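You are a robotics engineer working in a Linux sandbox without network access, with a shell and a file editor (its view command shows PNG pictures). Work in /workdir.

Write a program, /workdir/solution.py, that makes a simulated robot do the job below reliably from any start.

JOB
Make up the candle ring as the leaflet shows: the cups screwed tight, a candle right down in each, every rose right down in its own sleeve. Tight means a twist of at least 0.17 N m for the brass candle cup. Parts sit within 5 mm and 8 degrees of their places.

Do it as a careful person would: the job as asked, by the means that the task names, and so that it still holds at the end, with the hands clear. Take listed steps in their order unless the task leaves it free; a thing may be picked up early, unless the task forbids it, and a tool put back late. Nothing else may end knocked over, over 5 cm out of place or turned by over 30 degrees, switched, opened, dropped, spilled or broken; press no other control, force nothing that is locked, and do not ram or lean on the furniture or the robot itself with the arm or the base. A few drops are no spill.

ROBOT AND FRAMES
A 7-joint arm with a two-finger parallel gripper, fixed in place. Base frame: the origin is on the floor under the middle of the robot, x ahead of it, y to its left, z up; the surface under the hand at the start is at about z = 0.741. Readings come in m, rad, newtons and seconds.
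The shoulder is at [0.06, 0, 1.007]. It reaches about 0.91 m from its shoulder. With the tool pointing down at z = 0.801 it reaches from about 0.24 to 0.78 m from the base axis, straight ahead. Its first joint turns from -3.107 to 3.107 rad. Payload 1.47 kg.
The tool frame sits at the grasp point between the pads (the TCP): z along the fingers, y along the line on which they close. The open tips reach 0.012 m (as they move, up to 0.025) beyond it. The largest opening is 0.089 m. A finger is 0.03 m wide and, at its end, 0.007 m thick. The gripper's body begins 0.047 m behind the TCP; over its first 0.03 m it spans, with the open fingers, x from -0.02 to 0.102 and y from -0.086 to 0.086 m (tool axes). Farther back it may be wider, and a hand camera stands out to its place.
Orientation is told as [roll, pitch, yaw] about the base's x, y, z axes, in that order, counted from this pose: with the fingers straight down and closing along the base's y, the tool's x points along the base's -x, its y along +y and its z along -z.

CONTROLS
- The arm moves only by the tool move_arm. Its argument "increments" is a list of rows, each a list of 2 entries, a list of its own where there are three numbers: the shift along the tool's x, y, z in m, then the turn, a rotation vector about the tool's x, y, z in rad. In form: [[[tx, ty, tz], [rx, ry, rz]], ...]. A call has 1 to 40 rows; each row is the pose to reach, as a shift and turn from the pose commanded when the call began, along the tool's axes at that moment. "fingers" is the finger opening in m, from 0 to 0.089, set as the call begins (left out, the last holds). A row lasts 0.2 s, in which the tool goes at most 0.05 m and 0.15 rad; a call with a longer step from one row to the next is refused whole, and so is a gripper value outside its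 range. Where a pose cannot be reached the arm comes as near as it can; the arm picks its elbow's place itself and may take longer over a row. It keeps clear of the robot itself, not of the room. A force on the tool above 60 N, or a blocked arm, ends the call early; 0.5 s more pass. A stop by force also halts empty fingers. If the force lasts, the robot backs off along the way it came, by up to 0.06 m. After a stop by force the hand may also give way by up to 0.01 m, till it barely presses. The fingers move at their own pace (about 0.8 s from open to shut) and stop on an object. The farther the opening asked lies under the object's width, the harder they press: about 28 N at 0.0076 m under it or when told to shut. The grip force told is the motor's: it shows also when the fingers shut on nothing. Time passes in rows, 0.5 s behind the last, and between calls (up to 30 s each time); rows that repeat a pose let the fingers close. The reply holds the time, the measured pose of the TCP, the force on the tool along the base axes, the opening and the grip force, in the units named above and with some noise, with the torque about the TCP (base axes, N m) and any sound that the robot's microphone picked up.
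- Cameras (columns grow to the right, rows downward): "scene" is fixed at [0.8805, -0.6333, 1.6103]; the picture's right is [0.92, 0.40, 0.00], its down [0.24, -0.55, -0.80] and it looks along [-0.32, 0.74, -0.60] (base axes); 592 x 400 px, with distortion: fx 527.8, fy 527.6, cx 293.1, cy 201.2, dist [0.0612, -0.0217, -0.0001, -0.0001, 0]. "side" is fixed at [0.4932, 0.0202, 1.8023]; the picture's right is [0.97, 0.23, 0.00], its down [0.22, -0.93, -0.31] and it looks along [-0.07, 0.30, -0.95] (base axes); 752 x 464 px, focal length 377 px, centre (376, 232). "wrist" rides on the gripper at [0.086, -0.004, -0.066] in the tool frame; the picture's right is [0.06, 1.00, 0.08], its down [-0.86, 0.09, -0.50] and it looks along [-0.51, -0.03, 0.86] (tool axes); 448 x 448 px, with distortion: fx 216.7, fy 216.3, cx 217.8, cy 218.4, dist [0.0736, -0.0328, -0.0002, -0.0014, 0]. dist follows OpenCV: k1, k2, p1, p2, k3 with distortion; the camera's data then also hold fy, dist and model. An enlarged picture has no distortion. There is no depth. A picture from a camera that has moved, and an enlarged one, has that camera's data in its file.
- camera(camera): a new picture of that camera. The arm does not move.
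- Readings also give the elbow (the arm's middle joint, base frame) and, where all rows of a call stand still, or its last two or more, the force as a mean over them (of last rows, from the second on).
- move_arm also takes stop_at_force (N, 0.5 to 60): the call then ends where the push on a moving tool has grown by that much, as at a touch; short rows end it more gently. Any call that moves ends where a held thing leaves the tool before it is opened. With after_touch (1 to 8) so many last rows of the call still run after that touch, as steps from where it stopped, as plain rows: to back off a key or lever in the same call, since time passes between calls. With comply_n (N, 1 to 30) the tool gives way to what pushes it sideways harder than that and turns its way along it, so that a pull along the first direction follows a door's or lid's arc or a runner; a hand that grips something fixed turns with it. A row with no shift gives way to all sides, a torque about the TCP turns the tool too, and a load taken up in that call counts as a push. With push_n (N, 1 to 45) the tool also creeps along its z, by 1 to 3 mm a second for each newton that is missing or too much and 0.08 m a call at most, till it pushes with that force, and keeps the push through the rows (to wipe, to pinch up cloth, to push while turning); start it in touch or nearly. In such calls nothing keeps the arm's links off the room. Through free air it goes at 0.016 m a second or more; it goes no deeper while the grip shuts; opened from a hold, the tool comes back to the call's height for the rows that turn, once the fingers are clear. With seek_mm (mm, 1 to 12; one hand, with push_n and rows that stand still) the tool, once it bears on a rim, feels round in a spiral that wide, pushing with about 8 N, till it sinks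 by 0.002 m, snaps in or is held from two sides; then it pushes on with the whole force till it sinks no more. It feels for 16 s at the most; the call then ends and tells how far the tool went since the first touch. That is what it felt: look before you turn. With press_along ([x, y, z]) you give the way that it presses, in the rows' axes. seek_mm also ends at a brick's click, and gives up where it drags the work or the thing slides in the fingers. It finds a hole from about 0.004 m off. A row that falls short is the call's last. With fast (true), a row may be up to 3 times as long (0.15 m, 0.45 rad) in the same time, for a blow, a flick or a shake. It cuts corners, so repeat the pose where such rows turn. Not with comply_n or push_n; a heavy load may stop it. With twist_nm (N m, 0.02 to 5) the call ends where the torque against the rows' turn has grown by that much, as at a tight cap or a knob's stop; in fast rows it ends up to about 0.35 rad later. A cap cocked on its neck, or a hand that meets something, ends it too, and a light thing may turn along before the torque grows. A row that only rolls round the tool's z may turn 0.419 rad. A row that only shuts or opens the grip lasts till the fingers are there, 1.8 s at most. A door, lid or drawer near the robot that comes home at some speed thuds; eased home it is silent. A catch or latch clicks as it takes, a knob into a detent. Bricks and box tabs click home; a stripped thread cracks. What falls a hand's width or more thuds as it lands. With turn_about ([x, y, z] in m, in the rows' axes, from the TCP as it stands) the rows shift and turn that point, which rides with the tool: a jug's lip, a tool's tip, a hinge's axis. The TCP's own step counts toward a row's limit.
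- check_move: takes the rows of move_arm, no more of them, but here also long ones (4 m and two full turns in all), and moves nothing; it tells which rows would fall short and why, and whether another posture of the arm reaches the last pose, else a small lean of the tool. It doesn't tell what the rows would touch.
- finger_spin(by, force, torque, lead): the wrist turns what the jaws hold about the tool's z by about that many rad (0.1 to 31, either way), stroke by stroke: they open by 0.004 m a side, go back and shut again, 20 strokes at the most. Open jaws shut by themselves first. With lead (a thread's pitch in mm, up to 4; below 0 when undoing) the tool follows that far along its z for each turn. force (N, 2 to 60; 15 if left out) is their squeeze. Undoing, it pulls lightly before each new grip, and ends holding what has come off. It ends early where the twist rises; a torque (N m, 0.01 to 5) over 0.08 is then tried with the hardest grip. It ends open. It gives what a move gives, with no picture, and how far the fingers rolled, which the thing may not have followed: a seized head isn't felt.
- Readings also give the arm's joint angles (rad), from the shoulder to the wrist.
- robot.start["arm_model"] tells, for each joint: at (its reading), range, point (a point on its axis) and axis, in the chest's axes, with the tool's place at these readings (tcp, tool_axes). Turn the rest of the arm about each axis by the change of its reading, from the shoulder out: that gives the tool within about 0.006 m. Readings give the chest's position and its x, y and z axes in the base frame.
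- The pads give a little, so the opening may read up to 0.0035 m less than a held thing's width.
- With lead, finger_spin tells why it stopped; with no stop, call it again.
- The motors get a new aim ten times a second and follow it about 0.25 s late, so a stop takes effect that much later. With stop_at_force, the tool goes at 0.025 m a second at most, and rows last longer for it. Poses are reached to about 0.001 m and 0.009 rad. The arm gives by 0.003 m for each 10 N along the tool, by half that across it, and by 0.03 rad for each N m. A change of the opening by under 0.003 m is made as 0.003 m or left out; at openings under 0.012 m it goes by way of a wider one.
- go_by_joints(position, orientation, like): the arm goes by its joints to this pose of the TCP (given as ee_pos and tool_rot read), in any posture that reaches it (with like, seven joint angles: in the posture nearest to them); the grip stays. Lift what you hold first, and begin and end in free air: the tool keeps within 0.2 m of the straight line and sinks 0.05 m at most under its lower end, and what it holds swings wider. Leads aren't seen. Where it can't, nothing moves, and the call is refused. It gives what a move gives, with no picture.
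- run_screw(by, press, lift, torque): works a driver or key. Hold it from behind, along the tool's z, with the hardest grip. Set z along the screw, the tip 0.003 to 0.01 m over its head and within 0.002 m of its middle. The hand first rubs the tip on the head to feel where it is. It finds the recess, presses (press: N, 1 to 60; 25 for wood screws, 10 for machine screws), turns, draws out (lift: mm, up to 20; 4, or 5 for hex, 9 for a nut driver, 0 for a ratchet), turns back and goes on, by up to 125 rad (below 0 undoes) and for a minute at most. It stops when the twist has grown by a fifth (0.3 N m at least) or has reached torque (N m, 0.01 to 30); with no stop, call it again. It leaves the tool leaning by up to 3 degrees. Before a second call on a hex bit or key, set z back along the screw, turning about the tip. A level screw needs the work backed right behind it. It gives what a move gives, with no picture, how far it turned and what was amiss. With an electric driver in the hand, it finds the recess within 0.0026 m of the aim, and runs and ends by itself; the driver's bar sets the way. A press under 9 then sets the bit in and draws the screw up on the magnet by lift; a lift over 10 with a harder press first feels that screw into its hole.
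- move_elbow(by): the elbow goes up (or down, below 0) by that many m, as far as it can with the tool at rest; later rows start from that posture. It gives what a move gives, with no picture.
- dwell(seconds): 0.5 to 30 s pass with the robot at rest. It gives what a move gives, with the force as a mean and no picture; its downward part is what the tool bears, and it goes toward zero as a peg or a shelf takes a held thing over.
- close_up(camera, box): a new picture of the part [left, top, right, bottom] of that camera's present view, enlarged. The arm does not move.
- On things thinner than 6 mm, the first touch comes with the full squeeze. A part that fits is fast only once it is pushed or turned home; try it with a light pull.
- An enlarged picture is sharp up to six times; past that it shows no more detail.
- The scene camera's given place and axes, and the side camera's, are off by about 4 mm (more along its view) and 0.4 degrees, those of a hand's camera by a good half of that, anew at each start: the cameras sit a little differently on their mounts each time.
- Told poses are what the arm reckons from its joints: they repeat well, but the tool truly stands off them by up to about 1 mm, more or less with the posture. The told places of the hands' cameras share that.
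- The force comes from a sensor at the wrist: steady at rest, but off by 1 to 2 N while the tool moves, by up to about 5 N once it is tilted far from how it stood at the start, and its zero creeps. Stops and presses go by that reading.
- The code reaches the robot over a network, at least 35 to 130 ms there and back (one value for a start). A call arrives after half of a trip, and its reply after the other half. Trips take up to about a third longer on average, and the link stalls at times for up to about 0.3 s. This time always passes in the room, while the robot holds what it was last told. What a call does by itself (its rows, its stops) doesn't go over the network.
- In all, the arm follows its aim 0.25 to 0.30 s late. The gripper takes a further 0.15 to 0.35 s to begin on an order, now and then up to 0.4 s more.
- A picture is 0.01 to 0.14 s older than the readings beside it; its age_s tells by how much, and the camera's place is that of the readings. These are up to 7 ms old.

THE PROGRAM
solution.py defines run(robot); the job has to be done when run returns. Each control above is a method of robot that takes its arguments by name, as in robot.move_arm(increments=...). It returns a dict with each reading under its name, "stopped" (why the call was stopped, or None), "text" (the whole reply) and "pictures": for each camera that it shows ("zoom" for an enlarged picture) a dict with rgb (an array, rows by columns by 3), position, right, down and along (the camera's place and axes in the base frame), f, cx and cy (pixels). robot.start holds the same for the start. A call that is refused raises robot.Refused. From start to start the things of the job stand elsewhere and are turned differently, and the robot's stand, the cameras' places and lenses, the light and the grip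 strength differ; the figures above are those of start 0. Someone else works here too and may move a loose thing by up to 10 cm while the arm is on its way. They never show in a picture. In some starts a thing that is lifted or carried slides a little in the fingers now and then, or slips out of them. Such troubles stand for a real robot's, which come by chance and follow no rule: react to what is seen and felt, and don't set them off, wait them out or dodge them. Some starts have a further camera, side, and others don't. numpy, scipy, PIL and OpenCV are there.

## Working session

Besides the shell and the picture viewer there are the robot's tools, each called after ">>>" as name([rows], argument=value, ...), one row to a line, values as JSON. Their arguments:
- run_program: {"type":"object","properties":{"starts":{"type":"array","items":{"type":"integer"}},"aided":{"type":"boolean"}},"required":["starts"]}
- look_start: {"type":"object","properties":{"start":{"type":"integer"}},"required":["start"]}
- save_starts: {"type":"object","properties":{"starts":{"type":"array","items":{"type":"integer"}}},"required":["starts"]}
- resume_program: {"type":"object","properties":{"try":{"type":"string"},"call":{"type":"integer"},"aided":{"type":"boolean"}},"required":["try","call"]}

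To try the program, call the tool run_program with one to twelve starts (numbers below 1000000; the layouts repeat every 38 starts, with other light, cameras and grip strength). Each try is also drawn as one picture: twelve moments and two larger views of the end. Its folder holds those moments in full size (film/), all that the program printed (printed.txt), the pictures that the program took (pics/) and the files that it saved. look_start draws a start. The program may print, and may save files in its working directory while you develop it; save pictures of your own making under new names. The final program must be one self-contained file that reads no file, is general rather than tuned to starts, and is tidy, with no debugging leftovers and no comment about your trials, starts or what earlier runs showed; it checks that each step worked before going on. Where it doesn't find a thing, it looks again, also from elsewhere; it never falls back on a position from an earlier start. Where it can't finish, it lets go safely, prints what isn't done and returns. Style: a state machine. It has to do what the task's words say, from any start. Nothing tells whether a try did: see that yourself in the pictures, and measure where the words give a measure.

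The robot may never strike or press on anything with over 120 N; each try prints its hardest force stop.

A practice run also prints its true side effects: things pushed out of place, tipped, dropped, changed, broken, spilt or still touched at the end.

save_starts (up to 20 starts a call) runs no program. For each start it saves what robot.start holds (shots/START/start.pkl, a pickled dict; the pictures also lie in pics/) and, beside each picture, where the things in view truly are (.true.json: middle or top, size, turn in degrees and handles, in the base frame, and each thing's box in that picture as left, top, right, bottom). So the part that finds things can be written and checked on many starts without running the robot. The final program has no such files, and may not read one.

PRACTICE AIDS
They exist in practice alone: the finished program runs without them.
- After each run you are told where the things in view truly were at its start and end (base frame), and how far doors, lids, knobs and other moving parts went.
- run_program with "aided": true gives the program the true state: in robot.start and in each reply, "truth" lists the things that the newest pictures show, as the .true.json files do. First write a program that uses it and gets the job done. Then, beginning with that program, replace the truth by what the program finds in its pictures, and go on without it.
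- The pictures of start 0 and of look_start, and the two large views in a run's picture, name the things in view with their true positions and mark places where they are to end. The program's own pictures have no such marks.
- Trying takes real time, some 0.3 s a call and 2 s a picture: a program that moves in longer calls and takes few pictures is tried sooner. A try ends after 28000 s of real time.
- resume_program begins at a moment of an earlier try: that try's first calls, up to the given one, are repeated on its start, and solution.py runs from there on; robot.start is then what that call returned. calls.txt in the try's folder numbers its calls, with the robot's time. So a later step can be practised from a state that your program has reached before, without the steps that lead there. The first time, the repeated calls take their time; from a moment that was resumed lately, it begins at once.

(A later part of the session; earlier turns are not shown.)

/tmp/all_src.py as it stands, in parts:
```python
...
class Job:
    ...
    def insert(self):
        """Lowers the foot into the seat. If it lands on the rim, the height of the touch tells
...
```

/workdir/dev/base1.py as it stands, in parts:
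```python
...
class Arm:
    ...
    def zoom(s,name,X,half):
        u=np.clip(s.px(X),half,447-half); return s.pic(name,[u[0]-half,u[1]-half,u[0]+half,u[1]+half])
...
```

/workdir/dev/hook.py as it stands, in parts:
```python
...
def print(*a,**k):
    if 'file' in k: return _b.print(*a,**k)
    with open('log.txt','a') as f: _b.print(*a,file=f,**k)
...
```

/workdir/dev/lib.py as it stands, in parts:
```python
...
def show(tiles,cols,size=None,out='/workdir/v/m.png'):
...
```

View /workdir/v/m.png

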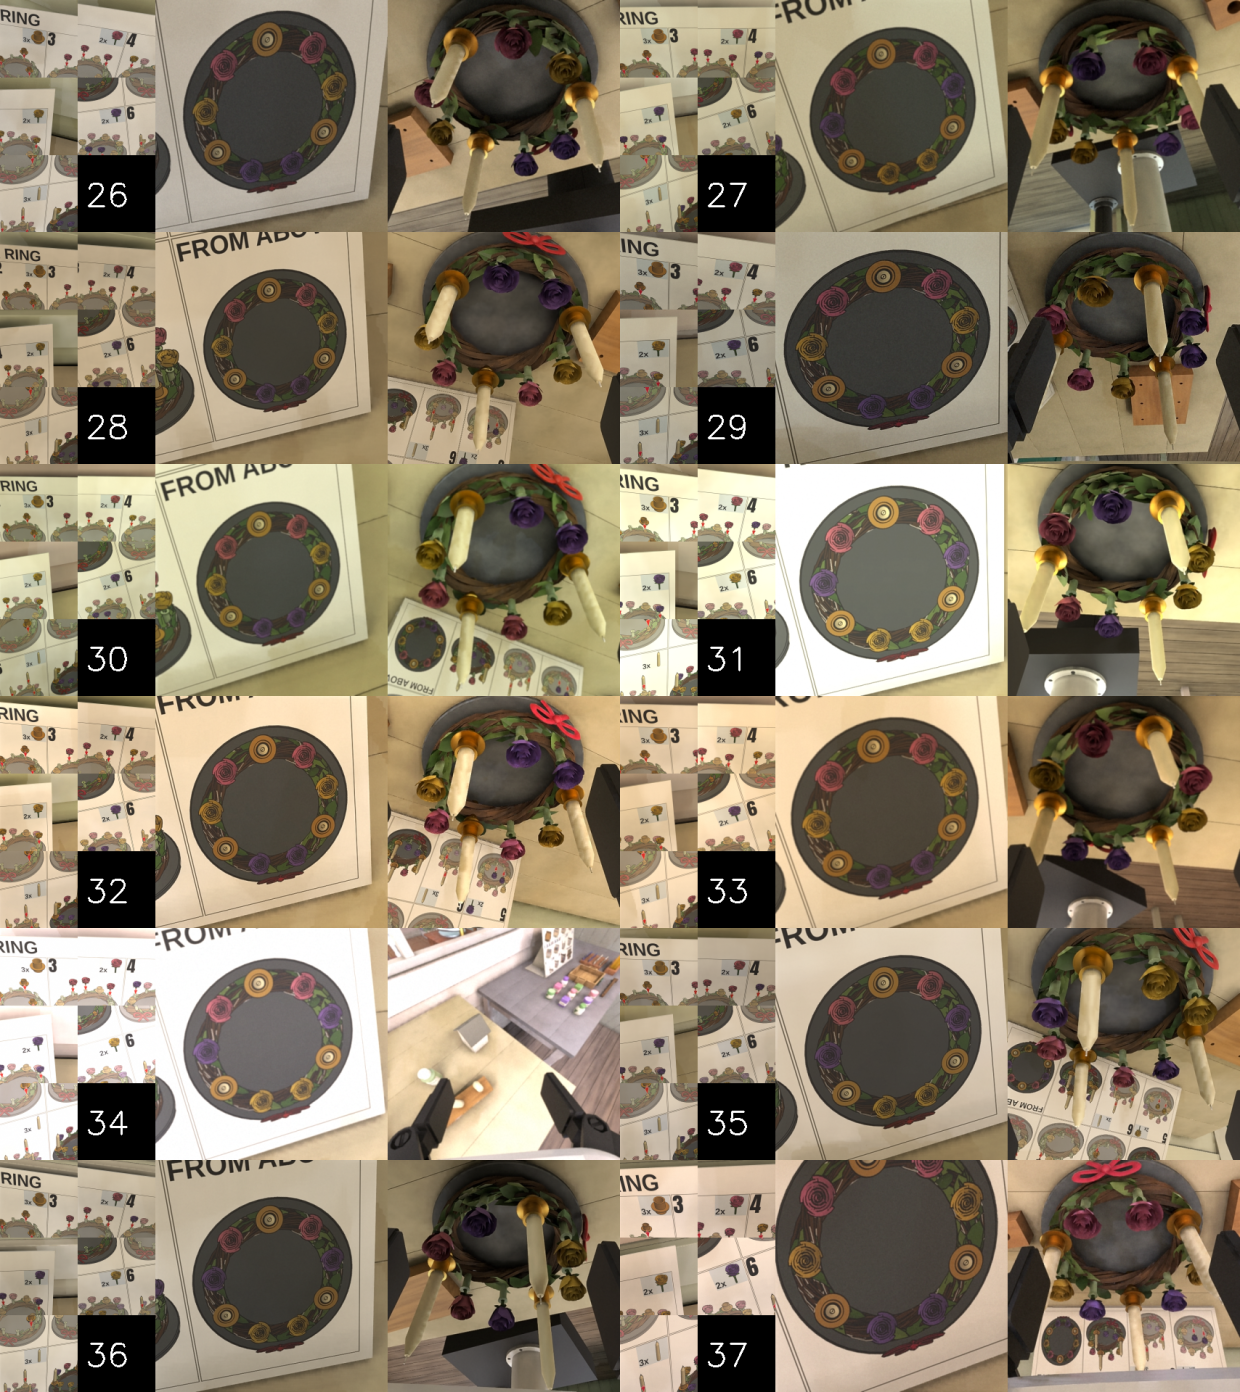

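```bash
cd /workdir && cat src/65_leaflet.py && cat runs/034_start37/printed.txt && ls runs/034_start37 runs/034_start37/pics | head -80 && cat dev/check.py
```

```text
# ---------------------------------------------------------------- the leaflet

class Leaflet:
    """A leaning board with two rows of four panels.

    The first panel shows the bare ring, the next five each add the part whose icon is in
    their corner, and the last two show the result, at last as a plan with the bow downmost.
    Places on it are told from the plan's middle, in columns and in drops from the first ring.
    """

    ICONS = [(-1.64, -1.57), (-0.64, -1.57), (0.36, -1.57), (-2.64, -0.5), (-1.64, -0.5)]
    HUES = {"yellow": (-95, -38), "pink": (-20, 42), "purple": (45, 105)}

    def __init__(self, views, cloud, ring):
        middle, self.normal = self.board(cloud[norm((cloud - ring.centre)[:, :2]) < 0.6])
        right = unit(np.cross(UP, self.normal))
        grid = lattice(middle, 0.36, 0.003, right, np.cross(right, self.normal))
        greys = [np.float32(view.rgb[..., 1]) + 1 for view in views]
        dark = vote(views, [grid], [ramp(grey / cv2.dilate(grey, disc(30)), 0.65, 0.45) for grey in greys])
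        discs = band_mean(dark, 0, 13) - 0.7 * band_mean(dark, 15, 19)
        found = {}
        for first, plan in itertools.permutations(peaks(discs, 12, 0.2, 8), 2):
            drop, pitch = np.subtract(plan, first) / [1, 3]
            if 0.7 < pitch / 30 < 1.4 and 0.7 < drop / 39 < 1.4:
                result = min(int(plan[0] + 0.1 * drop), len(grid) - 1), int(plan[1] - pitch)
                found[discs[first] + discs[plan] + discs[result]] = grid[plan], pitch, drop
        if not found:
            raise Trouble("the leaflet's panels are not seen")
        self.plan, pitch, drop = found[max(found)]
        self.axes = np.array([pitch * (grid[0, 1] - grid[0, 0]), drop * (grid[1, 0] - grid[0, 0])])

    @staticmethod
    def board(points):
        """The middle and the upward normal of the leaning plane with most of the points."""
        if len(points) < 500:
            raise Trouble("the leaflet is not seen")
        a, b, c = np.random.default_rng(0).choice(points, (3, 400))
        normals = unit(np.cross(b - a, c - a))
        near = np.abs(points @ normals.T - np.sum(a * normals, 1)) < 0.006
        points = points[near[:, np.argmax(near.sum(0) * (np.abs(np.abs(normals[:, 2]) - 0.5) < 0.4))]]
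        points = points[np.argsort(norm(points - np.median(points, 0)))[:len(points) * 9 // 10]]
        normal = np.linalg.eigh(np.cov(points.T))[1][:, 0]
        return points.mean(0), normal * np.sign(normal[2])

    def at(self, place):
        return self.plan + np.asarray(place) @ self.axes

    def inks(self, view, place, half):
        """How much of each rose colour a view shows about a place, judged against the paper."""
        rgb, about = (view.sample(lattice(self.at(place), size, size / 20, self.axes[0], 0.85 * self.axes[1]))
                      for size in (half, 0.3))
        red, blue = Palette(np.percentile(about, 92, (0, 1))).tints(rgb)
        hue, strength = np.arctan2(blue, red) / DEG, ramp(np.hypot(red, blue), 0.15, 0.45)
        return [np.mean(strength * (hue > low) * (hue < high)) for low, high in map(self.HUES.get, COLOURS)]

    def sleeves(self, view):
        """The name of the rose that the plan has in each sleeve."""
        places = np.column_stack([0.342 * np.sin(Ring.SLEEVES), 0.296 * np.cos(Ring.SLEEVES)])
        inks = np.array([self.inks(view, place, 0.07) for place in places])
        print("   plan", *np.int32(inks * 100))  #D
        if np.bincount(inks.argmax(1)).tolist() != [2, 2, 2] or inks.max(1).min() < 0.03:
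            raise Trouble("the leaflet's plan cannot be read")
        return [f"{COLOURS[index]} rose" for index in inks.argmax(1)]

    def order(self, views):
        """The parts' names in the order of their icons. A cup is like a large yellow rose."""
        inks = np.array([self.inks(view, place, 0.16) for view, place in zip(views, self.ICONS)])
        print("   icons", *np.int32(inks * 100))  #D
        looks = {f"{colour} rose": row for colour, row in zip(COLOURS, np.eye(3))}
        looks.update(cup=1.5 * looks["yellow rose"], candle=np.zeros(3))
        orders = [names for names in itertools.permutations(looks) if names.index("cup") < names.index("candle")]
        order = max(orders, key=lambda names: np.sum(inks * [looks[name] for name in names]))
        if any(ink @ looks[name] < 0.01 for ink, name in zip(inks, order) if name != "candle"):
            raise Trouble("the leaflet's steps cannot be read")
        return order
A cup is tight at 0.30 N m.
A cup is tight at 0.30 N m.
A cup is tight at 0.31 N m.
The candle ring is made up.
runs/034_start37:
calls.txt
film
film.png
pics
printed.txt
solution.py

runs/034_start37/pics:
000_scene.json
000_scene.png
000_side.json
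000_side.png
000_wrist.json
000_wrist.png
001_zoom.json
001_zoom.png
003_zoom.json
003_zoom.png
006_zoom.json
006_zoom.png
007_zoom.json
007_zoom.png
009_zoom.json
009_zoom.png
010_zoom.json
010_zoom.png
013_zoom.json
013_zoom.png
015_zoom.json
015_zoom.png
017_zoom.json
017_zoom.png
020_zoom.json
020_zoom.png
022_zoom.json
022_zoom.png
024_zoom.json
024_zoom.png
027_zoom.json
027_zoom.png
029_zoom.json
029_zoom.png
031_zoom.json
031_zoom.png
034_zoom.json
034_zoom.png
038_zoom.json
038_zoom.png
040_zoom.json
040_zoom.png
043_zoom.json
043_zoom.png
045_zoom.json
045_zoom.png
047_zoom.json
047_zoom.png
049_zoom.json
049_zoom.png
052_zoom.json
052_zoom.png
054_zoom.json
054_zoom.png
057_zoom.json
057_zoom.png
059_zoom.json
059_zoom.png
061_zoom.json
061_zoom.png
063_zoom.json
063_zoom.png
066_zoom.json
066_zoom.png
068_zoom.json
068_zoom.png
070_zoom.json
070_zoom.png
073_zoom.json
073_zoom.png
075_zoom.json
import sys; sys.path.insert(0,'/workdir/dev')
from lib import *
T=[]
for r in sys.argv[1:]:
    L=[l.split() for l in open(r+'/calls.txt')]
    z=[int(l[0]) for l in L if l[3]=='close_up']
    F=dict(zip(z,sorted(glob.glob(r+'/pics/*zoom.png'),key=lambda f:int(f.split('/')[-1].split('_')[0])))); assert len(F)==len(z)
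    k=next(i for i in range(28,len(z)) if z[i]+1==z[i+1])
    g=lambda n: np.array(Image.open(F[n]).convert('RGB'))
    ic=[cv2.resize(g(n),(107,107),interpolation=cv2.INTER_AREA) for n in z[k:k+5]]+[np.zeros((107,107,3),'uint8')]
    cv2.putText(ic[-1],r.split('start')[-1],(10,70),0,1.5,(255,255,255),2)
    ic=np.vstack([np.hstack(ic[i:i+2]) for i in (0,2,4)])[:320]
    T.append(np.hstack([ic]+[cv2.resize(g(n),(320,320),interpolation=cv2.INTER_AREA) for n in (z[k+5],z[-1])]))
show(T,2,620)
```

```bash
cd /workdir && cat src/70_scout.py
```

```text
# ---------------------------------------------------------------- looking about

class Scout:
    """Carries the hand camera about and keeps the room up to date."""

    # rows of distance, side, lean of the hand and slant of the line of sight
    RING_LOOKS = [(0.22, 140, 0, 20), (0.4, 110, 0, 15), (0.27, 90, -20, 35), (0.22, 70, 40, -10),
                  (0.42, 40, 40, -15), (0.21, 0, 0, 20), (0.29, 0, 50, -25), (0.42, -40, 40, -15),
                  (0.22, -70, 40, -10), (0.27, -90, -20, 35), (0.4, -110, 0, 15), (0.22, -140, 0, 20)]

    def __init__(self, arm):
        self.arm, self.room = arm, arm.room
        self.shoulder = arm.chain.shoulder
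        self.level = arm.place[2] - 0.28
        self.palette = self.overview = self.cloud = None
        self.tidy_views = []  # the table with every candle still in its block
        self.dice = np.random.default_rng(0)

    @property
    def ring(self):
        return self.room.ring

    def outward(self, point):
        return bearing(point - self.shoulder)

    def go_to_look(self, eye, yaw, lean):
        """Brings the camera to about this place, and tells whether the arm could get there."""
        options = list(itertools.product((0.0, -0.05, 0.05, -0.1), (0.0, 0.25, -0.25)))
        eyes = [eye + shift * heading(self.outward(eye)) for shift, _ in options]
        tools = [attitude(yaw, lean + more) for _, more in options]
        return self.arm.aim(eyes, tools, np.abs(options) @ [30, 4]) is not None

    def look_from(self, eye, yaw, lean, target=None, radius=None):
        return self.arm.picture(target, radius) if self.go_to_look(eye, yaw, lean) else None

    def rough_ring(self, centre):
        """The ring, as two pictures from either side of this place show it."""
        sightings = []
        for yaw in self.outward(centre) + np.array([-1.3, 1.3, 0.0]):
            view = self.look_from(centre + 0.1 * heading(yaw) + 0.38 * UP, yaw, 15 * DEG)
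            for middle, radius in find_wreaths(view, self.level)[:1] if view else ():
                self.palette = Palette(table_colour(view, middle))
                view = self.arm.picture(middle, 1.7 * radius)
                ring = find_ring(view, self.palette, middle, radius)
                sightings += [(view, ring)] if ring else []
            if len(sightings) == 2:
                (view, ring), (_, other) = sightings
                centre, misses = crossing(*zip(*((v.eye, unit(r.centre - v.eye)) for v, r in sightings)))
                if misses.max() < 0.008 and abs(wrap(ring.bow - other.bow)) < 0.1:
                    return Ring(centre, ring.radius * view.depth(centre) / view.depth(ring.centre), ring.bow)
                sightings.pop(0)
        return None

    def search_ring(self):
        for reach, yaw in itertools.product((0.48, 0.56), (0.4, -0.1, 0.85, -0.6, 1.3, -1.1)):
            view = self.look_from(at_height(self.shoulder + reach * heading(yaw), self.level + 0.46), yaw, 30 * DEG)
            for centre, _ in find_wreaths(view, self.level) if view else ():
                self.room.ring = self.rough_ring(centre)
                if self.ring is not None:
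                    return
        raise Trouble("the ring is nowhere to be seen")

    def measure_ring(self):
        """Looks at the ring from all round, near and far, which also shows how the camera truly sits."""
        ring, views = self.ring, []
        self.room.floor = ring.centre[2] + 0.09
        for away, *angles in self.RING_LOOKS:
            side, lean, slant = np.array(angles) * DEG
            yaw = self.outward(ring.centre) + side
            eye = ring.centre + away * (np.sin(slant) * heading(yaw) + np.cos(slant) * UP)
            views.append(self.look_from(eye, yaw, lean, ring.centre, 1.35 * ring.radius))
        views = list(filter(None, views))
        self.arm.fix = calibrate(views, self.palette, ring)
        measure_height(views, ring)
        self.level = ring.table

    def sweep(self):
        """Pictures of the whole table, from well above it."""
        ring, views = self.ring, []
        self.arm.fingers(WIDE_OPEN)
        reach = max(norm((ring.centre - self.shoulder)[:2]), 0.46)
        for out, span, lean in ((-0.07, -1.05, 5), (0.01, 0.95, 40), (0.09, -0.8, 55)):
            for yaw in self.outward(ring.centre) + np.linspace(-1, 1, 7) * span * (0.46 / reach) ** 0.7:
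                eye = at_height(self.shoulder + (reach + out) * heading(yaw), ring.table + 0.43)
                views.append(self.look_from(eye, yaw, lean * DEG))
        views = list(filter(None, views))
        if len(views) < 10:
            raise Trouble("too little of the table could be looked at")
        return views

    def close_views(self, point, radius, away):
        """Two or three enlarged pictures of a place, aslant from different sides."""
        options = np.array(list(itertools.product(round_about(24), np.array([52, 40]) * DEG, np.array([-20, 0]) * DEG)))
        yaws, slants, leans = options.T
        rays = heading(yaws) * np.sin(slants)[:, None] + np.outer(np.cos(slants), UP)
        tools = np.array([attitude(yaw, lean) for yaw, lean in zip(yaws, leans)])
        below = at_height(point, max(point[2] - 0.04, self.ring.table + 0.01))
        sight = self.room.distance(below + np.linspace(0.04, 0.22, 10)[:, None, None] * rays)
        costs = ramp(sight, 0.03, 0.0).sum(0) - 3 * slants + self.dice.uniform(0, 0.3, len(yaws))
        views = []
        while len(views) < 3 and np.isfinite(costs).any():
            left = np.flatnonzero(np.isfinite(costs))
            chosen = self.arm.aim(point + away * rays[left], tools[left], costs[left])
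            if chosen is None:
                break
            views.append(self.arm.picture(point, radius))
            apart = np.abs(wrap(yaws - yaws[left[chosen]]))
            costs = np.where(apart < 25 * DEG, np.inf, costs + 8 * (apart < 50 * DEG) + (apart > 140 * DEG))
        return views

    def inspect(self, guesses):
        """The first of these guesses at one thing that a close look bears out, or None."""
        for away in (0.27, 0.36):
            views = self.close_views(guesses[0].centre, guesses[0].SPAN * self.ring.tall, away)
            if len(views) > 1:
                break
        for view in views:
            self.cloud = self.cloud[~seen_through(view, self.palette, self.cloud)]
        return next((part for part in guesses if len(views) > 1 and part.measure(views) > part.PLAIN), None)

    def hints(self, missing, known):
        """Yields lists of guesses at the things that the overview shows, while parts are missing."""
        room, ring, palette, overview = self.room, self.ring, self.palette, self.overview
        broad, narrow = overview.blocks()
        room.blocks = [block for block in (broad, narrow) if block]
        if broad:
            red, blue = palette.tints(overview.colours(lattice(broad.centre + broad.half[2] * UP, 0.03, 0.005)))
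            palette.wood_yellow = np.median(-blue - 1.3 * red)
        hints = [[candle] for candle in (overview.candles_in(narrow) if narrow else ())]
        if len(hints) == len(Ring.STUDS) and not self.tidy_views:
            self.tidy_views = overview.views
        for colour in COLOURS:
            for point in overview.blobs(getattr(palette, colour)):
                hints.append([Cup("cup", ring, palette, point)] * (colour == "yellow")
                             + [Rose(f"{colour} rose", ring, palette, point)])
        room.set_clutter(np.vstack([self.cloud] + [part.at(part.cylinders[-1, 1]) for part, *_ in hints]))
        yield from hints
        yield from ([part] for part in known if isinstance(part, Candle))
        earlier = [] if self.tidy_views is overview.views else self.tidy_views
        scores = overview.stray_candles(earlier) if "candle" in missing else {}
        for candle in scores:
            scores[candle] -= 0.5 * norm((candle.centre - self.arm.last_held)[:2])
        for _ in range(min(len(scores), 6 + len(missing))):
            best = max(scores, key=lambda candle: scores[candle] - any(
                part.distance(candle.centre) < 0.01 for part in room.parts))
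            del scores[best]
            yield [best]

    def survey(self):
        """Maps the table, and follows the ring if that has been moved."""
        room, ring = self.room, self.ring
        self.overview = Overview(self.sweep(), ring, self.palette)
        motion = self.overview.ring_motion([part for part in room.parts if part.seated])
        print("   ring motion", motion)  #D
        if motion is not None and norm(motion[0]) + ring.radius * abs(motion[1]) > 0.006:
            room.move_ring(*motion)
        room.floor, self.cloud = ring.table, point_cloud(self.overview.views, ring.table)
        room.set_clutter(self.cloud)

    def read_leaflet(self):
        """The parts' names in the order of the leaflet's steps, and the rose for each sleeve."""
        leaflet = Leaflet(self.overview.views, self.cloud, self.ring)
        views = []
        for places in (leaflet.ICONS[:2], leaflet.ICONS[2:3], leaflet.ICONS[3:], [(0.0, 0.0)]):
            targets = leaflet.at(places)
            ray = turn(UP * self.dice.uniform(-0.3, 0.3)) @ unit(leaflet.normal + 0.7 * UP)
            eye = targets.mean(0) + 0.32 * ray
            if not self.go_to_look(eye, bearing(-ray), 55 * DEG):
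                raise Trouble("the leaflet cannot be looked at")
            views += [self.arm.picture(target, 0.05) for target in targets]
        return leaflet.order(views[:-1]), leaflet.sleeves(views[-1])

    def find_parts(self, wanted):
        """Finds the loose parts of the wanted names; all else on the table counts as clutter."""
        room, missing = self.room, list(wanted)
        known = [part for part in room.parts if not part.seated]
        room.parts = [part for part in room.parts if part.seated]
        for guesses in self.hints(missing, known):
            names, centre = [part.name for part in guesses], guesses[0].centre
            if not set(names) & set(missing) or any(norm(part.centre - centre) < 0.02 for part in room.parts):
                continue
            same = [part for part in known if part.name in names and norm(part.centre - centre) < 0.015]
            part = same[0] if same else self.inspect(guesses)
            if part and part.name in missing and all(other.distance(part.centre) > 0 for other in room.parts):
                missing.remove(part.name)
                room.parts.append(part)
        room.field = None
        room.set_clutter(crowded(self.cloud[room.distance(self.cloud) > 0.018]))
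        room.tabletop += [thing.centre for thing in room.parts + room.blocks] + list(self.ring.seat(Ring.SLEEVES))
        room.spots = list(self.overview.bare_spots(np.array(room.tabletop)))

    def follow_ring(self, views, seat):
        """Corrects the ring's pose by what close views show of its seats; tells whether that was enough."""
        ring, sightings = self.ring, []
        for view, angle in itertools.product(views, np.append(Ring.SLEEVES, Ring.STUDS)):
            point = ring.seat(angle)
            marks = [part for part in self.room.parts if part.seated and norm((part.centre - point)[:2]) < 0.01]
            if angle in Ring.STUDS:
                marks = [part for part in marks if isinstance(part, Cup)]
                marks.append(Stud("stud", ring, self.palette, ring.seat(angle, Stud.REST + Stud.CENTRE)))
            if not view.shows(lattice(point, 0.005, 0.005)).all() or marks and isinstance(marks[0], Rose):
                continue
            spot = marks[0].spot(view) if marks else spot_sleeve(view, self.palette, point, ring.wide, 0.01)
            if spot is not None:
                sightings.append((angle, marks[0].centre if marks else point, spot, unit(spot - view.eye)))
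        if len(sightings) < 2:
            return False
        angles, old, new, rays = map(np.array, zip(*sightings))
        doubts = 0.0002 + 0.006 * norm(ring.seat(angles) - ring.seat(seat))
        drift = [0.0, 0.0, ring.table - self.level, 0.0]

        def residuals(numbers):
            moved = ring.centre + numbers[:3] + (old - ring.centre) @ turn(UP * numbers[3]).T
            misses = np.cross(moved - new, rays) / doubts[:, None]
            return np.append(np.arcsinh(misses), (numbers + drift) / [0.004, 0.004, 0.0006 * len(views), 0.03])

        numbers = least_squares(residuals, np.zeros(4), x_scale=0.01).x
        print("   ring", np.int32(angles / DEG + .5), (numbers[:3] * 1000).round(1), round(numbers[3] / DEG, 2), "res", np.abs(residuals(numbers)[:-4]).max().round(1))  #D
        self.room.move_ring(numbers[:3], numbers[3])
        return True
```

```bash
cd /workdir && cat > /tmp/c37.py <<'E'
import sys; sys.path.insert(0,'/workdir/dev')
from lib import *
r='runs/034_start37'
L=[l.split() for l in open(r+'/calls.txt')]
z=[int(l[0]) for l in L if l[3]=='close_up']
F=dict(zip(z,sorted(glob.glob(r+'/pics/*zoom.png'),key=lambda f:int(f.split('/')[-1].split('_')[0]))))
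k=next(i for i in range(28,len(z)) if z[i]+1==z[i+1])
print([F[n] for n in z[k:k+6]],k)
g=lambda n: np.array(Image.open(F[n]).convert('RGB'))
show([g(n) for n in z[k:k+6]+z[-3:]],3,420)
E
python /tmp/c37.py; cat dev/lib.py; ls dev
```

```text
['runs/034_start37/pics/088_zoom.png', 'runs/034_start37/pics/089_zoom.png', 'runs/034_start37/pics/091_zoom.png', 'runs/034_start37/pics/094_zoom.png', 'runs/034_start37/pics/095_zoom.png', 'runs/034_start37/pics/097_zoom.png'] 37
import glob, pickle, sys, os, json, time
src=''.join(open(f).read() for f in sorted(glob.glob('/workdir/src/*.py')))
open('/tmp/all_src.py','w').write(src)
exec(compile(src,'/tmp/all_src.py','exec'))
from PIL import Image
np.set_printoptions(precision=4,suppress=True,linewidth=170,legacy='1.25')
def revive(v):
    if isinstance(v,dict) and v.get('isview'):
        o=View.__new__(View); o.__dict__.update(v); return o
    if isinstance(v,list): return [revive(x) for x in v]
    if isinstance(v,dict): return {k:revive(x) for k,x in v.items()}
    return v
def data(s):
    return revive(pickle.load(open(sorted(glob.glob(f'/workdir/runs/*_start{s}/data.pkl'))[-1],'rb')))
def show(tiles,cols,size=None,out='/workdir/v/m.png'):
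    T=[]
    for t in tiles:
        t=np.clip(t,0,255).astype('uint8')
        if t.ndim==2: t=np.dstack([t]*3)
        if size: t=cv2.resize(t,(size,int(size*t.shape[0]/t.shape[1])),interpolation=cv2.INTER_AREA)
        T.append(t)
    h=max(t.shape[0] for t in T); w=max(t.shape[1] for t in T)
    M=np.zeros((h*((len(T)+cols-1)//cols),w*cols,3),'uint8')
    for k,t in enumerate(T): M[k//cols*h:k//cols*h+t.shape[0],k%cols*w:k%cols*w+t.shape[1]]=t
    Image.fromarray(M).save(out)
def truth(s):
    th={}
    for f in glob.glob(f'/workdir/shots/{s}/pics/*.true.json'):
        for t in json.load(open(f))['things']: th[(t['name'],tuple(t['centre']))]=t
    return list(th.values())
def draw(v,body,im=None,col=(255,0,0),cover=None):
    im=v.rgb.copy() if im is None else im
    for p in Sighting(v,body).pixels: cv2.circle(im,np.int32(p*16),16,col,-1,shift=4)
    return im
def setup(s):
    D=data(s); ring=Ring.__new__(Ring); ring.__dict__.update(D['ring']); pal=Palette([1,1,1]); pal.__dict__.update(D['palette'])
    return D,ring,pal
SS=(2,3,4,5,7,8,9,10,12,13)
def load(name):
    class U(pickle.Unpickler):
        def persistent_load(s,i): return None if i in('robot','none') else np.load(i) if i.endswith('.npy') else globals()[i]
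    return U(open(name,'rb')).load()
def pics(run,fix=np.zeros(6)):
    out={}
    for f in sorted(glob.glob(run+'/pics/*zoom.png')):
        j=json.load(open(f[:-4]+'.json')); j['rgb']=np.array(Image.open(f).convert('RGB')); out[int(os.path.basename(f).split('_')[0])]=View(j,fix)
    return out
def crop(v,p,half,px=200,body=None):
    u,w=v.axes[:,0],v.axes[:,1]; d=unit(p-v.eye); u=unit(u-d*(u@d)); w=np.cross(d,u)
    g=lattice(p,half,2*half/px,u,w); im=np.ascontiguousarray(v.sample(g).astype('uint8'))
    if body is not None:
        r=v.ray(Sighting(v,body).pixels); q=v.eye+r*(norm(p-v.eye)/(r@d))[:,None]-p
        for a in np.c_[q@u,q@w]/(2*half/px)+px/2: cv2.circle(im,np.int32(a*16),10,(255,0,0),-1,shift=4)
    return im
def fresh(o,f=None):
    r=getattr(o,'ring',None) or load(sorted(glob.glob(os.path.dirname(f)+'/../st/*pick*'))[0]).room.ring
    p=type(o)(o.name,r,o.palette,o.centre); p.foot,p.axis=o.foot,o.axis; p.gripped=getattr(o,'gripped',False); p.seated=o.seated
    return p
base0.py
base1.py
check.py
cl.py
collect.py
dips.py
drop.py
e1.py
ed.py
hook.py
l.sh
lib.py
r.sh
replay.py
s.sh
spy.py
stats_.py
strip.py
t1.py
t10.py
t11.py
t12.py
t13.py
t14.py
t15.py
t16.py
t2.py
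t3.py
t4.py
t5.py
t6.py
t7.py
t8.py
w.py
```

View /workdir/v/m.png

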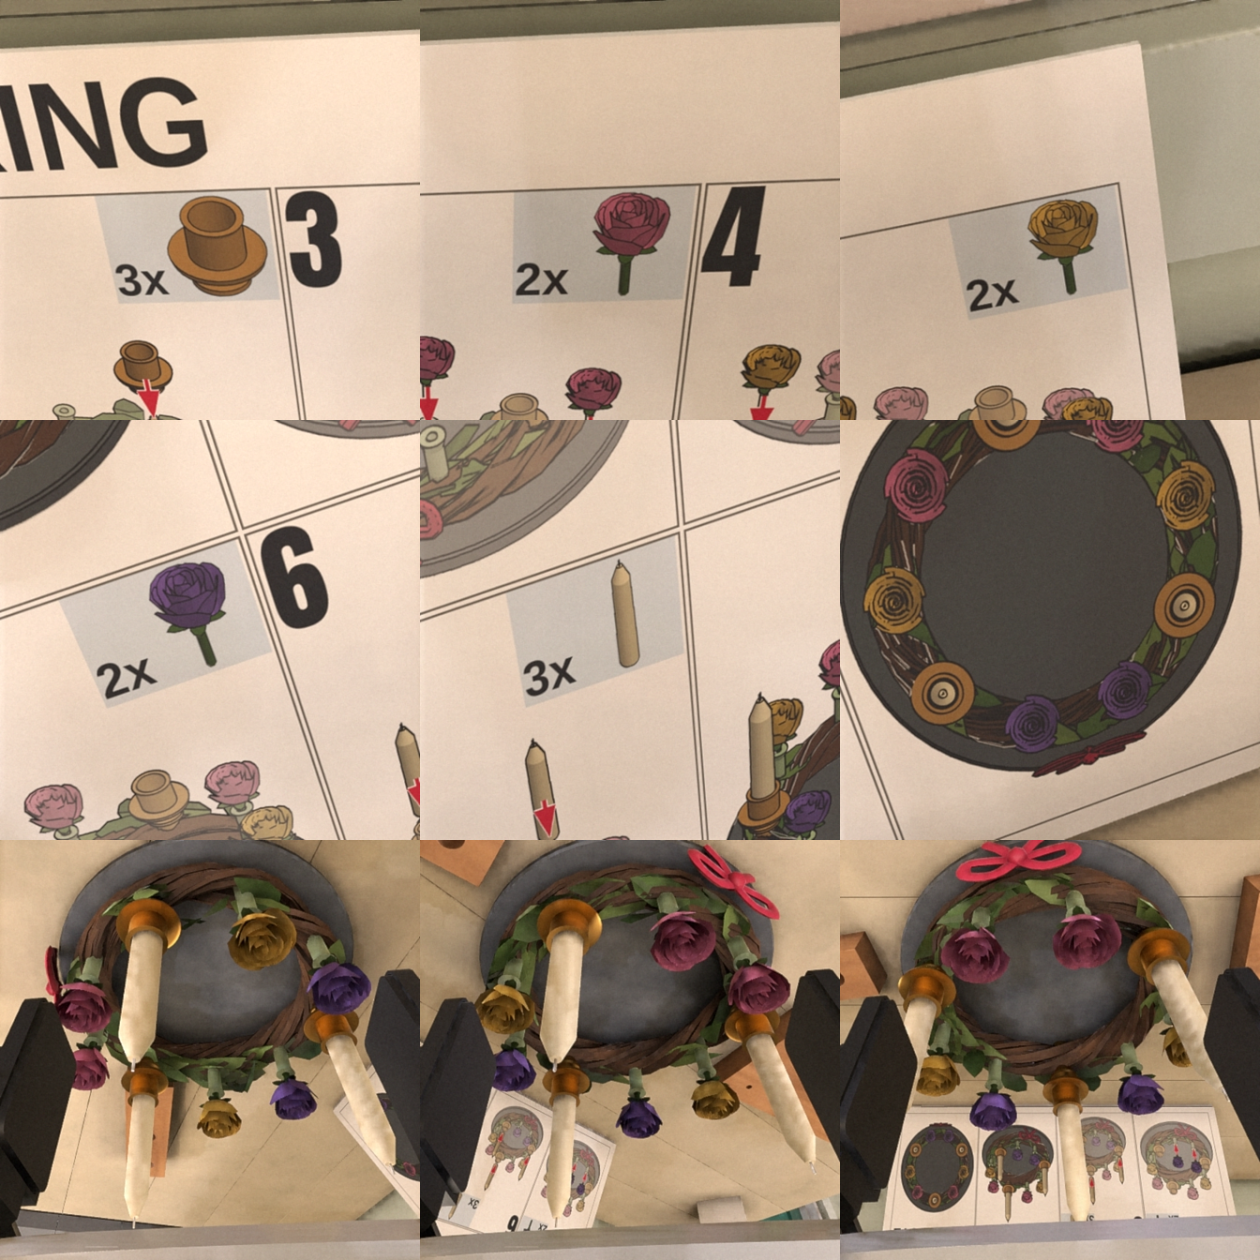

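```bash
cd /workdir && cat dev/replay.py && cat src/10_geometry.py && grep -n "def point_cloud" -A60 src/60_room.py | head -90; nproc
```

```text
import sys; sys.path.insert(0,'/workdir/dev')
from lib import *
def views_of(r):
    L=[l.split() for l in open(r+'/calls.txt')]
    z=[int(l[0]) for l in L if l[3]=='close_up']
    F=dict(zip(z,sorted(glob.glob(r+'/pics/*zoom.png'),key=lambda f:int(f.split('/')[-1].split('_')[0]))))
    out={}
    for n,f in F.items():
        j=json.load(open(f[:-4]+'.json')); j['rgb']=np.array(Image.open(f).convert('RGB')); out[n]=View(j)
    return out
def masked(v):
    lens=np.array([0.086,-0.004,-0.066]); ax=Rotation.from_matrix(np.array([[0,1,0],[-0.86,0,-0.5],[-0.5,0,0.86]]).T).as_matrix()
    tool=v.axes@ax.T; place=v.eye-tool@lens
    for b in hand_blocks(0.089): v.mask(place+b@tool.T)
    return v
"""Makes up the candle ring as its leaflet shows: cups, roses, candles.

The job is a state machine (class Job). The ring, the parts, the leaflet and whatever
else stands about are found with the hand camera, heights are checked by touch, and
every step is checked by force and by sight before the next one begins.
Lengths are in metres and angles in radians.
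"""
import copy
import itertools
from collections import namedtuple

import cv2
import numpy as np
from scipy import ndimage
from scipy.optimize import least_squares
from scipy.spatial import Delaunay, QhullError, cKDTree
from scipy.spatial.transform import Rotation

DEG = np.pi / 180
UP = np.array([0.0, 0.0, 1.0])
TOOL_DOWN = np.diag([-1.0, 1.0, -1.0])
WIDE_OPEN = 0.089
HOVER = 0.06
COLOURS = ("yellow", "pink", "purple")
LEVERS = np.array([0.5, 0.5, 0.3, 0.4, 0.2, 0.2, 0.08])  # hand travel per radian of each joint


class Trouble(Exception):
    """A step did not work out; the message says what was seen or felt."""


class Refusal(Trouble):
    """The robot turned a call down, and nothing moved."""


SENSELESS = (ValueError, IndexError, QhullError, cv2.error)  # raised where pictures show too little to reckon with


# ---------------------------------------------------------------- geometry

def norm(vector):
    return np.linalg.norm(vector, axis=-1)


def unit(vector):
    vector = np.asarray(vector, float)
    return vector / np.maximum(norm(vector)[..., None], 1e-12)


def turn(vector):
    return Rotation.from_rotvec(vector).as_matrix()


def turn_vector(matrix):
    return Rotation.from_matrix(matrix).as_rotvec()


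def wrap(angle):
    return (angle + np.pi) % (2 * np.pi) - np.pi


def round_about(count):
    return np.arange(count) * 2 * np.pi / count


def heading(angle):
    """Level unit vectors at these compass angles."""
    return np.stack([np.cos(angle), np.sin(angle), np.zeros(np.shape(angle))], -1)


def all_ways(count):
    """Unit vectors spread evenly over the sphere."""
    rise = np.linspace(-1, 1, count)[:, None]
    return heading(np.arange(count) * np.pi * (3 - 5 ** 0.5)) * np.sqrt(1 - rise ** 2) + rise * UP


def bearing(vector):
    return np.arctan2(vector[..., 1], vector[..., 0])


def between(a, b):
    return np.arccos(np.clip(np.sum(unit(a) * unit(b), -1), -1, 1))


def across(axis):
    """Two unit vectors square to the axis and to each other."""
    first = unit(np.cross(axis, UP if abs(axis[2]) < 0.7 else [0.0, 1.0, 0.0]))
    return first, np.cross(axis, first)


def swing(a, b):
    """The smallest turn that takes direction a to direction b."""
    normal = np.cross(a, b)
    return turn(between(a, b) * (unit(normal) if norm(normal) > 1e-9 else across(a)[0]))


def attitude(yaw, lean=0.0):
    """Tool axes with the camera's side toward yaw and the fingers leaning that way."""
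    return turn(UP * (yaw + np.pi)) @ TOOL_DOWN @ turn([0.0, lean, 0.0])


def at_height(point, z):
    return np.array([point[0], point[1], z])


def lattice(centre, half, step, u=(1.0, 0.0, 0.0), v=(0.0, 1.0, 0.0)):
    """A square of points about the centre; columns run along u and rows along v."""
    count = int(round(half / step))
    ticks = np.arange(-count, count + 1) * step
    return centre + ticks[None, :, None] * np.array(u) + ticks[:, None, None] * np.array(v)


def crossing(eyes, rays):
    """The point nearest to all the rays, and by how much each one misses it."""
    eyes, rays = np.array(eyes), np.array(rays)
    flatten = np.eye(3) - rays[:, :, None] * rays[:, None, :]
    point = np.linalg.lstsq(flatten.sum(0), np.einsum("nij,nj->i", flatten, eyes), rcond=None)[0]
    return point, norm(np.einsum("nij,nj->ni", flatten, point - eyes))


def disc(radius):
    size = 2 * max(1, int(round(radius))) + 1
    return cv2.getStructuringElement(cv2.MORPH_ELLIPSE, (size, size))


def band_mean(image, inner, outer):
    """The mean over a ring-shaped band about each pixel."""
    reach = int(np.ceil(outer))
    radius = np.hypot(*np.mgrid[-reach:reach + 1, -reach:reach + 1])
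    kernel = ((radius >= inner) & (radius <= outer)).astype(np.float32)
    return cv2.filter2D(np.float32(image), -1, kernel / kernel.sum())


def peaks(score, apart, least, count):
    """Row and column of the highest local maxima, the best first."""
    top = (score == ndimage.maximum_filter(score, 2 * int(apart) + 1)) & (score > least)
    found = []
    for cell in np.argwhere(top)[np.argsort(-score[top])]:
        if len(found) < count and all(norm(cell - np.array(other)) > apart for other in found):
            found.append(tuple(cell))
    return found


class View:
    """A picture with its pinhole camera, corrected by a small shift and turn."""

    def __init__(self, picture, fix=np.zeros(6)):
        self.rgb = np.asarray(picture["rgb"], np.uint8)
        self.focal = float(picture["f"])
        self.middle = np.array([picture["cx"], picture["cy"]], float)
        self.told_eye = np.array(picture["position"], float)
        axes = np.column_stack([picture["right"], picture["down"], picture["along"]])
        self.told_axes = Rotation.from_matrix(axes).as_matrix()
        self.unmasked = np.ones(self.rgb.shape[:2], np.uint8)
        self.correct(fix)

    def correct(self, fix):
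        self.eye = self.told_eye + self.told_axes @ fix[:3]
        self.axes = self.told_axes @ turn(fix[3:])

    def depth(self, points):
        return (points - self.eye) @ self.axes[:, 2]

    def project(self, points):
        local = (points - self.eye) @ self.axes
        return self.middle + self.focal * local[..., :2] / np.maximum(local[..., 2:], 1e-3)

    def ray(self, pixels):
        flat = (np.asarray(pixels, float) - self.middle) / self.focal
        return unit(flat @ self.axes[:, :2].T + self.axes[:, 2])

    def on_level(self, pixels, z):
        rays = self.ray(pixels)
        return self.eye + rays * (z - self.eye[2]) / np.minimum(rays[..., 2:], -1e-3)

    def read(self, pixels, image=None):
        """The picture, or an image of its size, at a table of pixels; 0 outside."""
        image = np.float32(self.rgb if image is None else image)
        return cv2.remap(image, np.float32(np.clip(pixels, -9, 9999)), None, cv2.INTER_LINEAR)

    def sample(self, points, image=None):
        return self.read(self.project(points), image)

    def shows(self, points):
        """Which of a table of points lie in the picture and not behind the hand."""
        return self.sample(points, self.unmasked) > 0.99

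    def mask(self, corners):
        hull = cv2.convexHull(np.int32(np.clip(self.project(corners), -5000, 5000)))
        cv2.fillConvexPoly(self.unmasked, hull, 0)
40:def point_cloud(views, table):
41-    """The edge points on which several views agree."""
42-    clouds = [edge_points(view, sorted(views, key=lambda other: norm(other.eye - view.eye))[1:5], table)
43-              for view in views]
44-    points = np.vstack(clouds)
45-    votes = sum(np.isfinite(cKDTree(cloud).query(points, distance_upper_bound=0.008)[0]) for cloud in clouds)
46-    return crowded(points[votes >= 2])
47-
48-
49-def crowded(points):
50-    return points[cKDTree(points).query_ball_point(points, 0.02, return_length=True) >= 8]
51-
52-
53-def seen_through(view, palette, points):
54-    """Which of the points lie where a view shows nothing but the bare table."""
55-    blank = np.uint8(palette.bare(view.rgb)) * (cv2.Canny(view.rgb, 25, 50) == 0) * view.unmasked
56-    return ndimage.map_coordinates(cv2.erode(blank, disc(12)), view.project(points).T[::-1], order=0) > 0
57-
58-
59-class Block:
60-    """An upright box, turned by an angle."""
61-
62-    def __init__(self, centre, half, angle=0.0):
63-        self.centre, self.half, self.axes = np.array(centre), np.array(half), turn(UP * angle)
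64-
65-    def distance(self, points):
66-        return box_distance(*np.moveaxis(np.abs((points - self.centre) @ self.axes) - self.half, -1, 0))
67-
68-
69-class Room:
70-    """What the arm has to keep off. Until the table has been surveyed, the floor is set high."""
71-
72-    CELL = 0.01
73-
74-    def __init__(self, floor):
75-        self.floor = floor
76-        self.fixtures = [Block([0.0, 0.045, 0.37], [0.17, 0.175, 0.37]),
77-                         Body([-0.11, 0.175, 0.0], UP, [0.0, 1.6, 0.025])]
78-        self.ring, self.blocks, self.parts = None, [], []
79-        self.corner, self.field = None, None
80-        self.tabletop, self.spots = [], []
81-
82-    def forget(self, *parts):
83-        self.parts = [part for part in self.parts if part not in parts]
84-
85-    def move_ring(self, shift, angle=0.0):
86-        """Moves the ring with its parts. A change of height holds for all that stands on the table."""
87-        ring, rise = self.ring, shift * UP
88-        for part in self.parts:
89-            carried = ring.centre + shift + turn(UP * angle) @ (part.centre - ring.centre)
90-            part.put(carried if part.seated else part.centre + rise, part.axis)
91-        ring.centre, ring.bow = ring.centre + shift, ring.bow + angle
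92-        self.floor = ring.table
93-
94-    def set_clutter(self, points):
95-        """Takes these points for the tops of things that stand on the table, lone specks in mid-air aside."""
96-        self.corner = np.array([-0.5, -1.0, self.floor])
97-        cells = np.int32(np.round((points - self.corner) / self.CELL))
98-        tops = np.zeros((170, 220), np.float32)
99-        cells = cells[np.all((cells[:, :2] >= 0) & (cells[:, :2] < tops.shape), 1)]
100-        np.maximum.at(tops, tuple(cells[:, :2].T), cells[:, 2] + 1)
2
```

```bash
cd /workdir && cat src/40_ring.py
```

```text
# ---------------------------------------------------------------- colours and the ring

class Palette:
    """Tells colours apart by how they differ from the table's, whatever the light."""

    def __init__(self, table_rgb):
        self.red, self.blue = self.ratios(np.asarray(table_rgb, float))
        self.light, self.wood_yellow = table_rgb[1], -0.1

    @staticmethod
    def ratios(rgb):
        logs = np.log(np.float32(rgb) + 6)
        return logs[..., 0] - logs[..., 1], logs[..., 2] - logs[..., 1]

    def tints(self, rgb):
        """How much redder and how much bluer than the table, against green."""
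        red, blue = self.ratios(rgb)
        return red - self.red, blue - self.blue

    def green(self, rgb):
        red, blue = self.tints(rgb)
        return ramp(-red, 0.12, 0.24) * ramp(red + blue, 0.05, -0.1)

    def stem(self, rgb):
        """The green of a rose's stem, even in the shade."""
        red, blue = self.tints(rgb)
        return ramp(-2 * red - blue, 0.3, 0.6) * ramp(-red, 0.03, 0.12)

    def pale(self, rgb):
        """The pale green of the sleeves."""
        return ramp(-self.tints(rgb)[0], 0.06, 0.14) * ramp(rgb[..., 1] / self.light, 0.45, 0.75)

    def scarlet(self, rgb):
        red, blue = self.tints(rgb)
        return ramp(red, 0.5, 0.7) * ramp(blue, -0.1, 0.1)

    def pink(self, rgb):
        red, blue = self.tints(rgb)
        return ramp(red, 0.2, 0.35) * ramp(blue, -0.03, 0.08) * ramp(1.3 * red - blue, -0.05, 0.05)

    def purple(self, rgb):
        red, blue = self.tints(rgb)
        return ramp(red + blue, 0.35, 0.55) * ramp(red, -0.03, 0.05) * ramp(blue - 1.3 * red, -0.05, 0.05)

    def yellow(self, rgb):
        """Yellow petals and brass alike."""
        red, blue = self.tints(rgb)
        return ramp(-blue - 1.3 * red - self.wood_yellow, 0.15, 0.3) * ramp(red, -0.04, 0.03) * ramp(-blue, 0.2, 0.35)

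    def wood(self, rgb):
        red, blue = self.tints(rgb)
        return ramp(red, 0.09, 0.17) * ramp(-blue - 0.3 * red, -0.04, 0.02) * ramp(blue + 2.2 * red, -0.1, 0.0)

    def neutral(self, rgb):
        """Anything as little coloured as wax."""
        red, blue = self.tints(rgb)
        return ramp(np.abs(red), 0.3, 0.15) * ramp(np.abs(blue), 0.55, 0.3)

    def wax(self, rgb):
        return self.neutral(rgb) * ramp(rgb[..., 1] / self.light, 0.5, 0.75)

    def bare(self, rgb):
        red, blue = self.tints(rgb)
        return np.float32((np.abs(red) < 0.08) & (blue > -0.22) & (blue < 0.1))


def ramp(value, none, full):
    return np.clip((value - none) / (full - none), 0.0, 1.0)


def table_colour(view, centre):
    """The commonest light colour round about a point of the table."""
    grid = lattice(centre, 0.3, 0.006)
    colours = view.sample(grid)[view.shows(grid)]
    colours = colours[colours[:, 1] >= np.median(colours[:, 1])]
    tints = np.column_stack(Palette.ratios(colours))
    crowd = cKDTree(tints).query_ball_point(tints, 0.025, return_length=True)
    return np.median(colours[crowd >= 0.8 * crowd.max()], 0)


def find_wreaths(view, level):
    """Places and radii of leafy rings about a dark middle, taken to lie at this level."""
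    step = 0.004
    grid = lattice(view.on_level(view.middle, level), 0.55, step)
    table = table_colour(view, grid[len(grid) // 2, len(grid) // 2])
    rgb, shown = view.sample(grid), view.shows(grid)
    green = Palette(table).green(rgb) * shown
    dark = (rgb[..., 0] < 0.72 * table[0]) * shown * (1 - green)
    radii = np.arange(0.07, 0.17, 0.008) / step
    scores = np.array([band_mean(np.sqrt(band_mean(green, 0, 0.2 * r).clip(0)), 0.9 * r, 1.1 * r)
                       * band_mean(dark, 0, 0.6 * r) ** 3 for r in radii])
    return [(grid[cell], radii[scores[:, cell[0], cell[1]].argmax()] * step)
            for cell in peaks(scores.max(0), 25, 0.2, 2)]


class Ring:
    """The ring's pose and size. Its seats are told as angles from the bow."""

    SLEEVES = np.array([20, 100, 140, 220, 260, 340]) * DEG
    STUDS = np.array([60, 180, 300]) * DEG
    RADIUS = 0.099
    HEIGHT = 0.072

    def __init__(self, centre, radius, bow):
        self.centre, self.radius, self.bow = np.array(centre, float), radius, bow
        self.tall = 1.0

    @property
    def wide(self):
        """The kit's widths, like its heights (tall), as a share of the catalogue's."""
        return self.radius / self.RADIUS

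    @property
    def table(self):
        return self.centre[2] - self.HEIGHT * self.tall

    def seat(self, angle, height=HEIGHT):
        """The point of a seat's axis at this catalogue height over the table."""
        return (self.centre + self.radius * heading(self.bow + angle)
                + UP * (height - self.HEIGHT) * self.tall)

    def plate(self):
        top, radius = 0.0096 * self.tall, 0.1319 * self.wide
        return Body(at_height(self.centre, self.table), UP, [0.0, top, radius], [top, radius])

    def ribbon(self):
        half = [0.008 * self.wide, 0.042 * self.wide, 0.028 * self.tall]
        return Block(at_height(self.centre + 1.28 * self.radius * heading(self.bow), self.table + half[2]), half, self.bow)

    def distance(self, points):
        out = np.abs(norm((points - self.centre)[..., :2]) - 0.098 * self.wide)
        vine = box_distance(out - 0.026 * self.wide + 0.015, points[..., 2] - self.table - 0.053 * self.tall + 0.015)
        posts = [Body(self.seat(angle, 0.0), UP, [0.0, top * self.tall, radius * self.wide])
                 for angles, top, radius in ((self.SLEEVES, 0.072, 0.0085), (self.STUDS, 0.066, 0.004))
                 for angle in angles]
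        return np.min([vine - 0.015] + [body.distance(points) for body in posts + [self.plate(), self.ribbon()]], 0)


def find_ring(view, palette, centre, radius):
    """The ring by its sleeves and its bow, taken to lie at the level of the centre."""
    step = radius / 130
    grid = lattice(centre, 1.7 * radius, step)
    rgb = cv2.GaussianBlur(view.sample(grid), (0, 0), 1.0)
    red, _ = palette.tints(rgb)
    pale = rgb[..., 1] * ramp(-red, 0.04, 0.12)
    score = np.zeros(pale.shape, np.float32)
    for reach in (6.0, 7.0, 8.2):
        shifts = np.round(reach * heading(round_about(12))[:, :2]).astype(int)
        rim = np.sort([np.roll(pale, shift, (0, 1)) for shift in shifts], 0)[1]
        score = np.maximum(score, rim - band_mean(rgb[..., 1], 0, 2))
    spots = np.array([grid[cell][:2] @ [1, 1j] for cell in peaks(score, 12, 12, 12)])
    pattern = np.exp(1j * Ring.SLEEVES)
    best, most = None, 3
    for (a, b), (i, j) in itertools.product(itertools.permutations(spots, 2), ((0, 2), (1, 3), (0, 3))):
        size = (b - a) / (pattern[j] - pattern[i])
        middle = a - size * pattern[i]
        misses = np.abs(middle + size * pattern[:, None] - spots).min(1) / abs(size)
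        count = np.sum(1 - misses[misses < 0.05])
        if count > most and 0.75 < abs(size) / radius < 1.3 and abs(middle - centre[:2] @ [1, 1j]) < radius / 2:
            best, most = Ring([middle.real, middle.imag, centre[2]], abs(size), np.angle(size)), count
    if best is None:
        return None
    scarlet = palette.scarlet(rgb)
    sides = best.bow + round_about(3)
    ribbon = [scarlet[norm(grid - best.centre - 1.15 * best.radius * heading(side)) < 0.4 * best.radius].sum()
              for side in sides]
    best.bow = sides[np.argmax(ribbon)]
    return best if max(ribbon) > 40 + 2 * np.median(ribbon) else None


def spot_sleeve(view, palette, point, wide, span):
    """The mouth of a sleeve, a pale green flange about a dark hole, near this point."""
    step = max(0.00015, span / 40)
    hole, flange = 0.0031 * wide / step, 0.0085 * wide / step
    grid = lattice(point, span + 0.011 * wide, step)
    rgb = view.sample(grid)
    light = np.log(rgb[..., 1] + 10)
    score = (band_mean(light, hole, 1.7 * hole) - band_mean(light, 0, hole)).clip(max=0.3)
    score += band_mean(rgb[..., 1], hole, flange) / 60
    spot = grid[np.unravel_index(np.argmax(score * (norm(grid - point) < span)), score.shape)]
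    mouth = lambda shift: Body(spot + [*shift, 0], UP, [], np.outer([hole, flange], [0, step]))
    shift, share = fit_edges([view], mouth, np.full(2, 0.002), 0.001)
    spot = spot + [*shift, 0]
    rings = spot + np.multiply.outer([0.0012, 0.0054], wide * heading(round_about(16)))
    inner, outer = view.sample(rings)
    pale = np.percentile(outer[:, 1], 10) > max(1.2 * inner[:, 1].mean(), 0.7 * outer[:, 1].max())
    greenish = palette.tints(outer.mean(0))[0] < -0.05
    return spot if share > 0.5 and pale and greenish and view.shows(rings).all() else None


def calibrate(views, palette, ring):
    """Fits the ring and the hand camera's mount to the sleeves in the views."""
    fix = np.zeros(6)
    for span in (0.012, 0.003):
        sightings = []
        for view, angle in itertools.product(views, Ring.SLEEVES):
            spot = spot_sleeve(view, palette, ring.seat(angle), ring.wide, span)
            if spot is not None:
                sightings.append((view, angle, view.project(spot)))
        if len(sightings) < 20:
            raise Trouble("too few of the ring's sleeves were seen")

        def residuals(numbers):
            ring.centre, (ring.radius, ring.bow) = numbers[6:9].copy(), numbers[9:]
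            for view in views:
                view.correct(numbers[:6])
            misses = np.ravel([(view.project(ring.seat(angle)) - pixel) / view.focal / 0.001
                               for view, angle, pixel in sightings])
            return np.concatenate([np.arcsinh(misses), numbers[:3] / [0.003, 0.003, 0.007], numbers[3:6] / 0.005])

        numbers = least_squares(residuals, np.concatenate([fix, ring.centre, [ring.radius, ring.bow]])).x
        fix, misses = numbers[:6], residuals(numbers)
    if np.median(np.abs(misses)) > 1.6:
        raise Trouble("the pictures of the ring do not agree")
    return fix


def measure_height(views, ring):
    """Finds how tall the kit is from the drop between the sleeves and the plate's rim."""
    sizes, scores = np.arange(0.72, 1.4, 0.01), []
    for ring.tall in sizes:
        rims = [Sighting(view, ring.plate()) for view in views]
        slopes = [edge_slopes(rim.view, rim.image, rim.pixels[None], rim.normals, 1.5) for rim in rims]
        scores.append(np.tanh(np.hstack(slopes)).mean())
    ring.tall = sizes[ndimage.gaussian_filter1d(scores, 1.0).argmax()]
```

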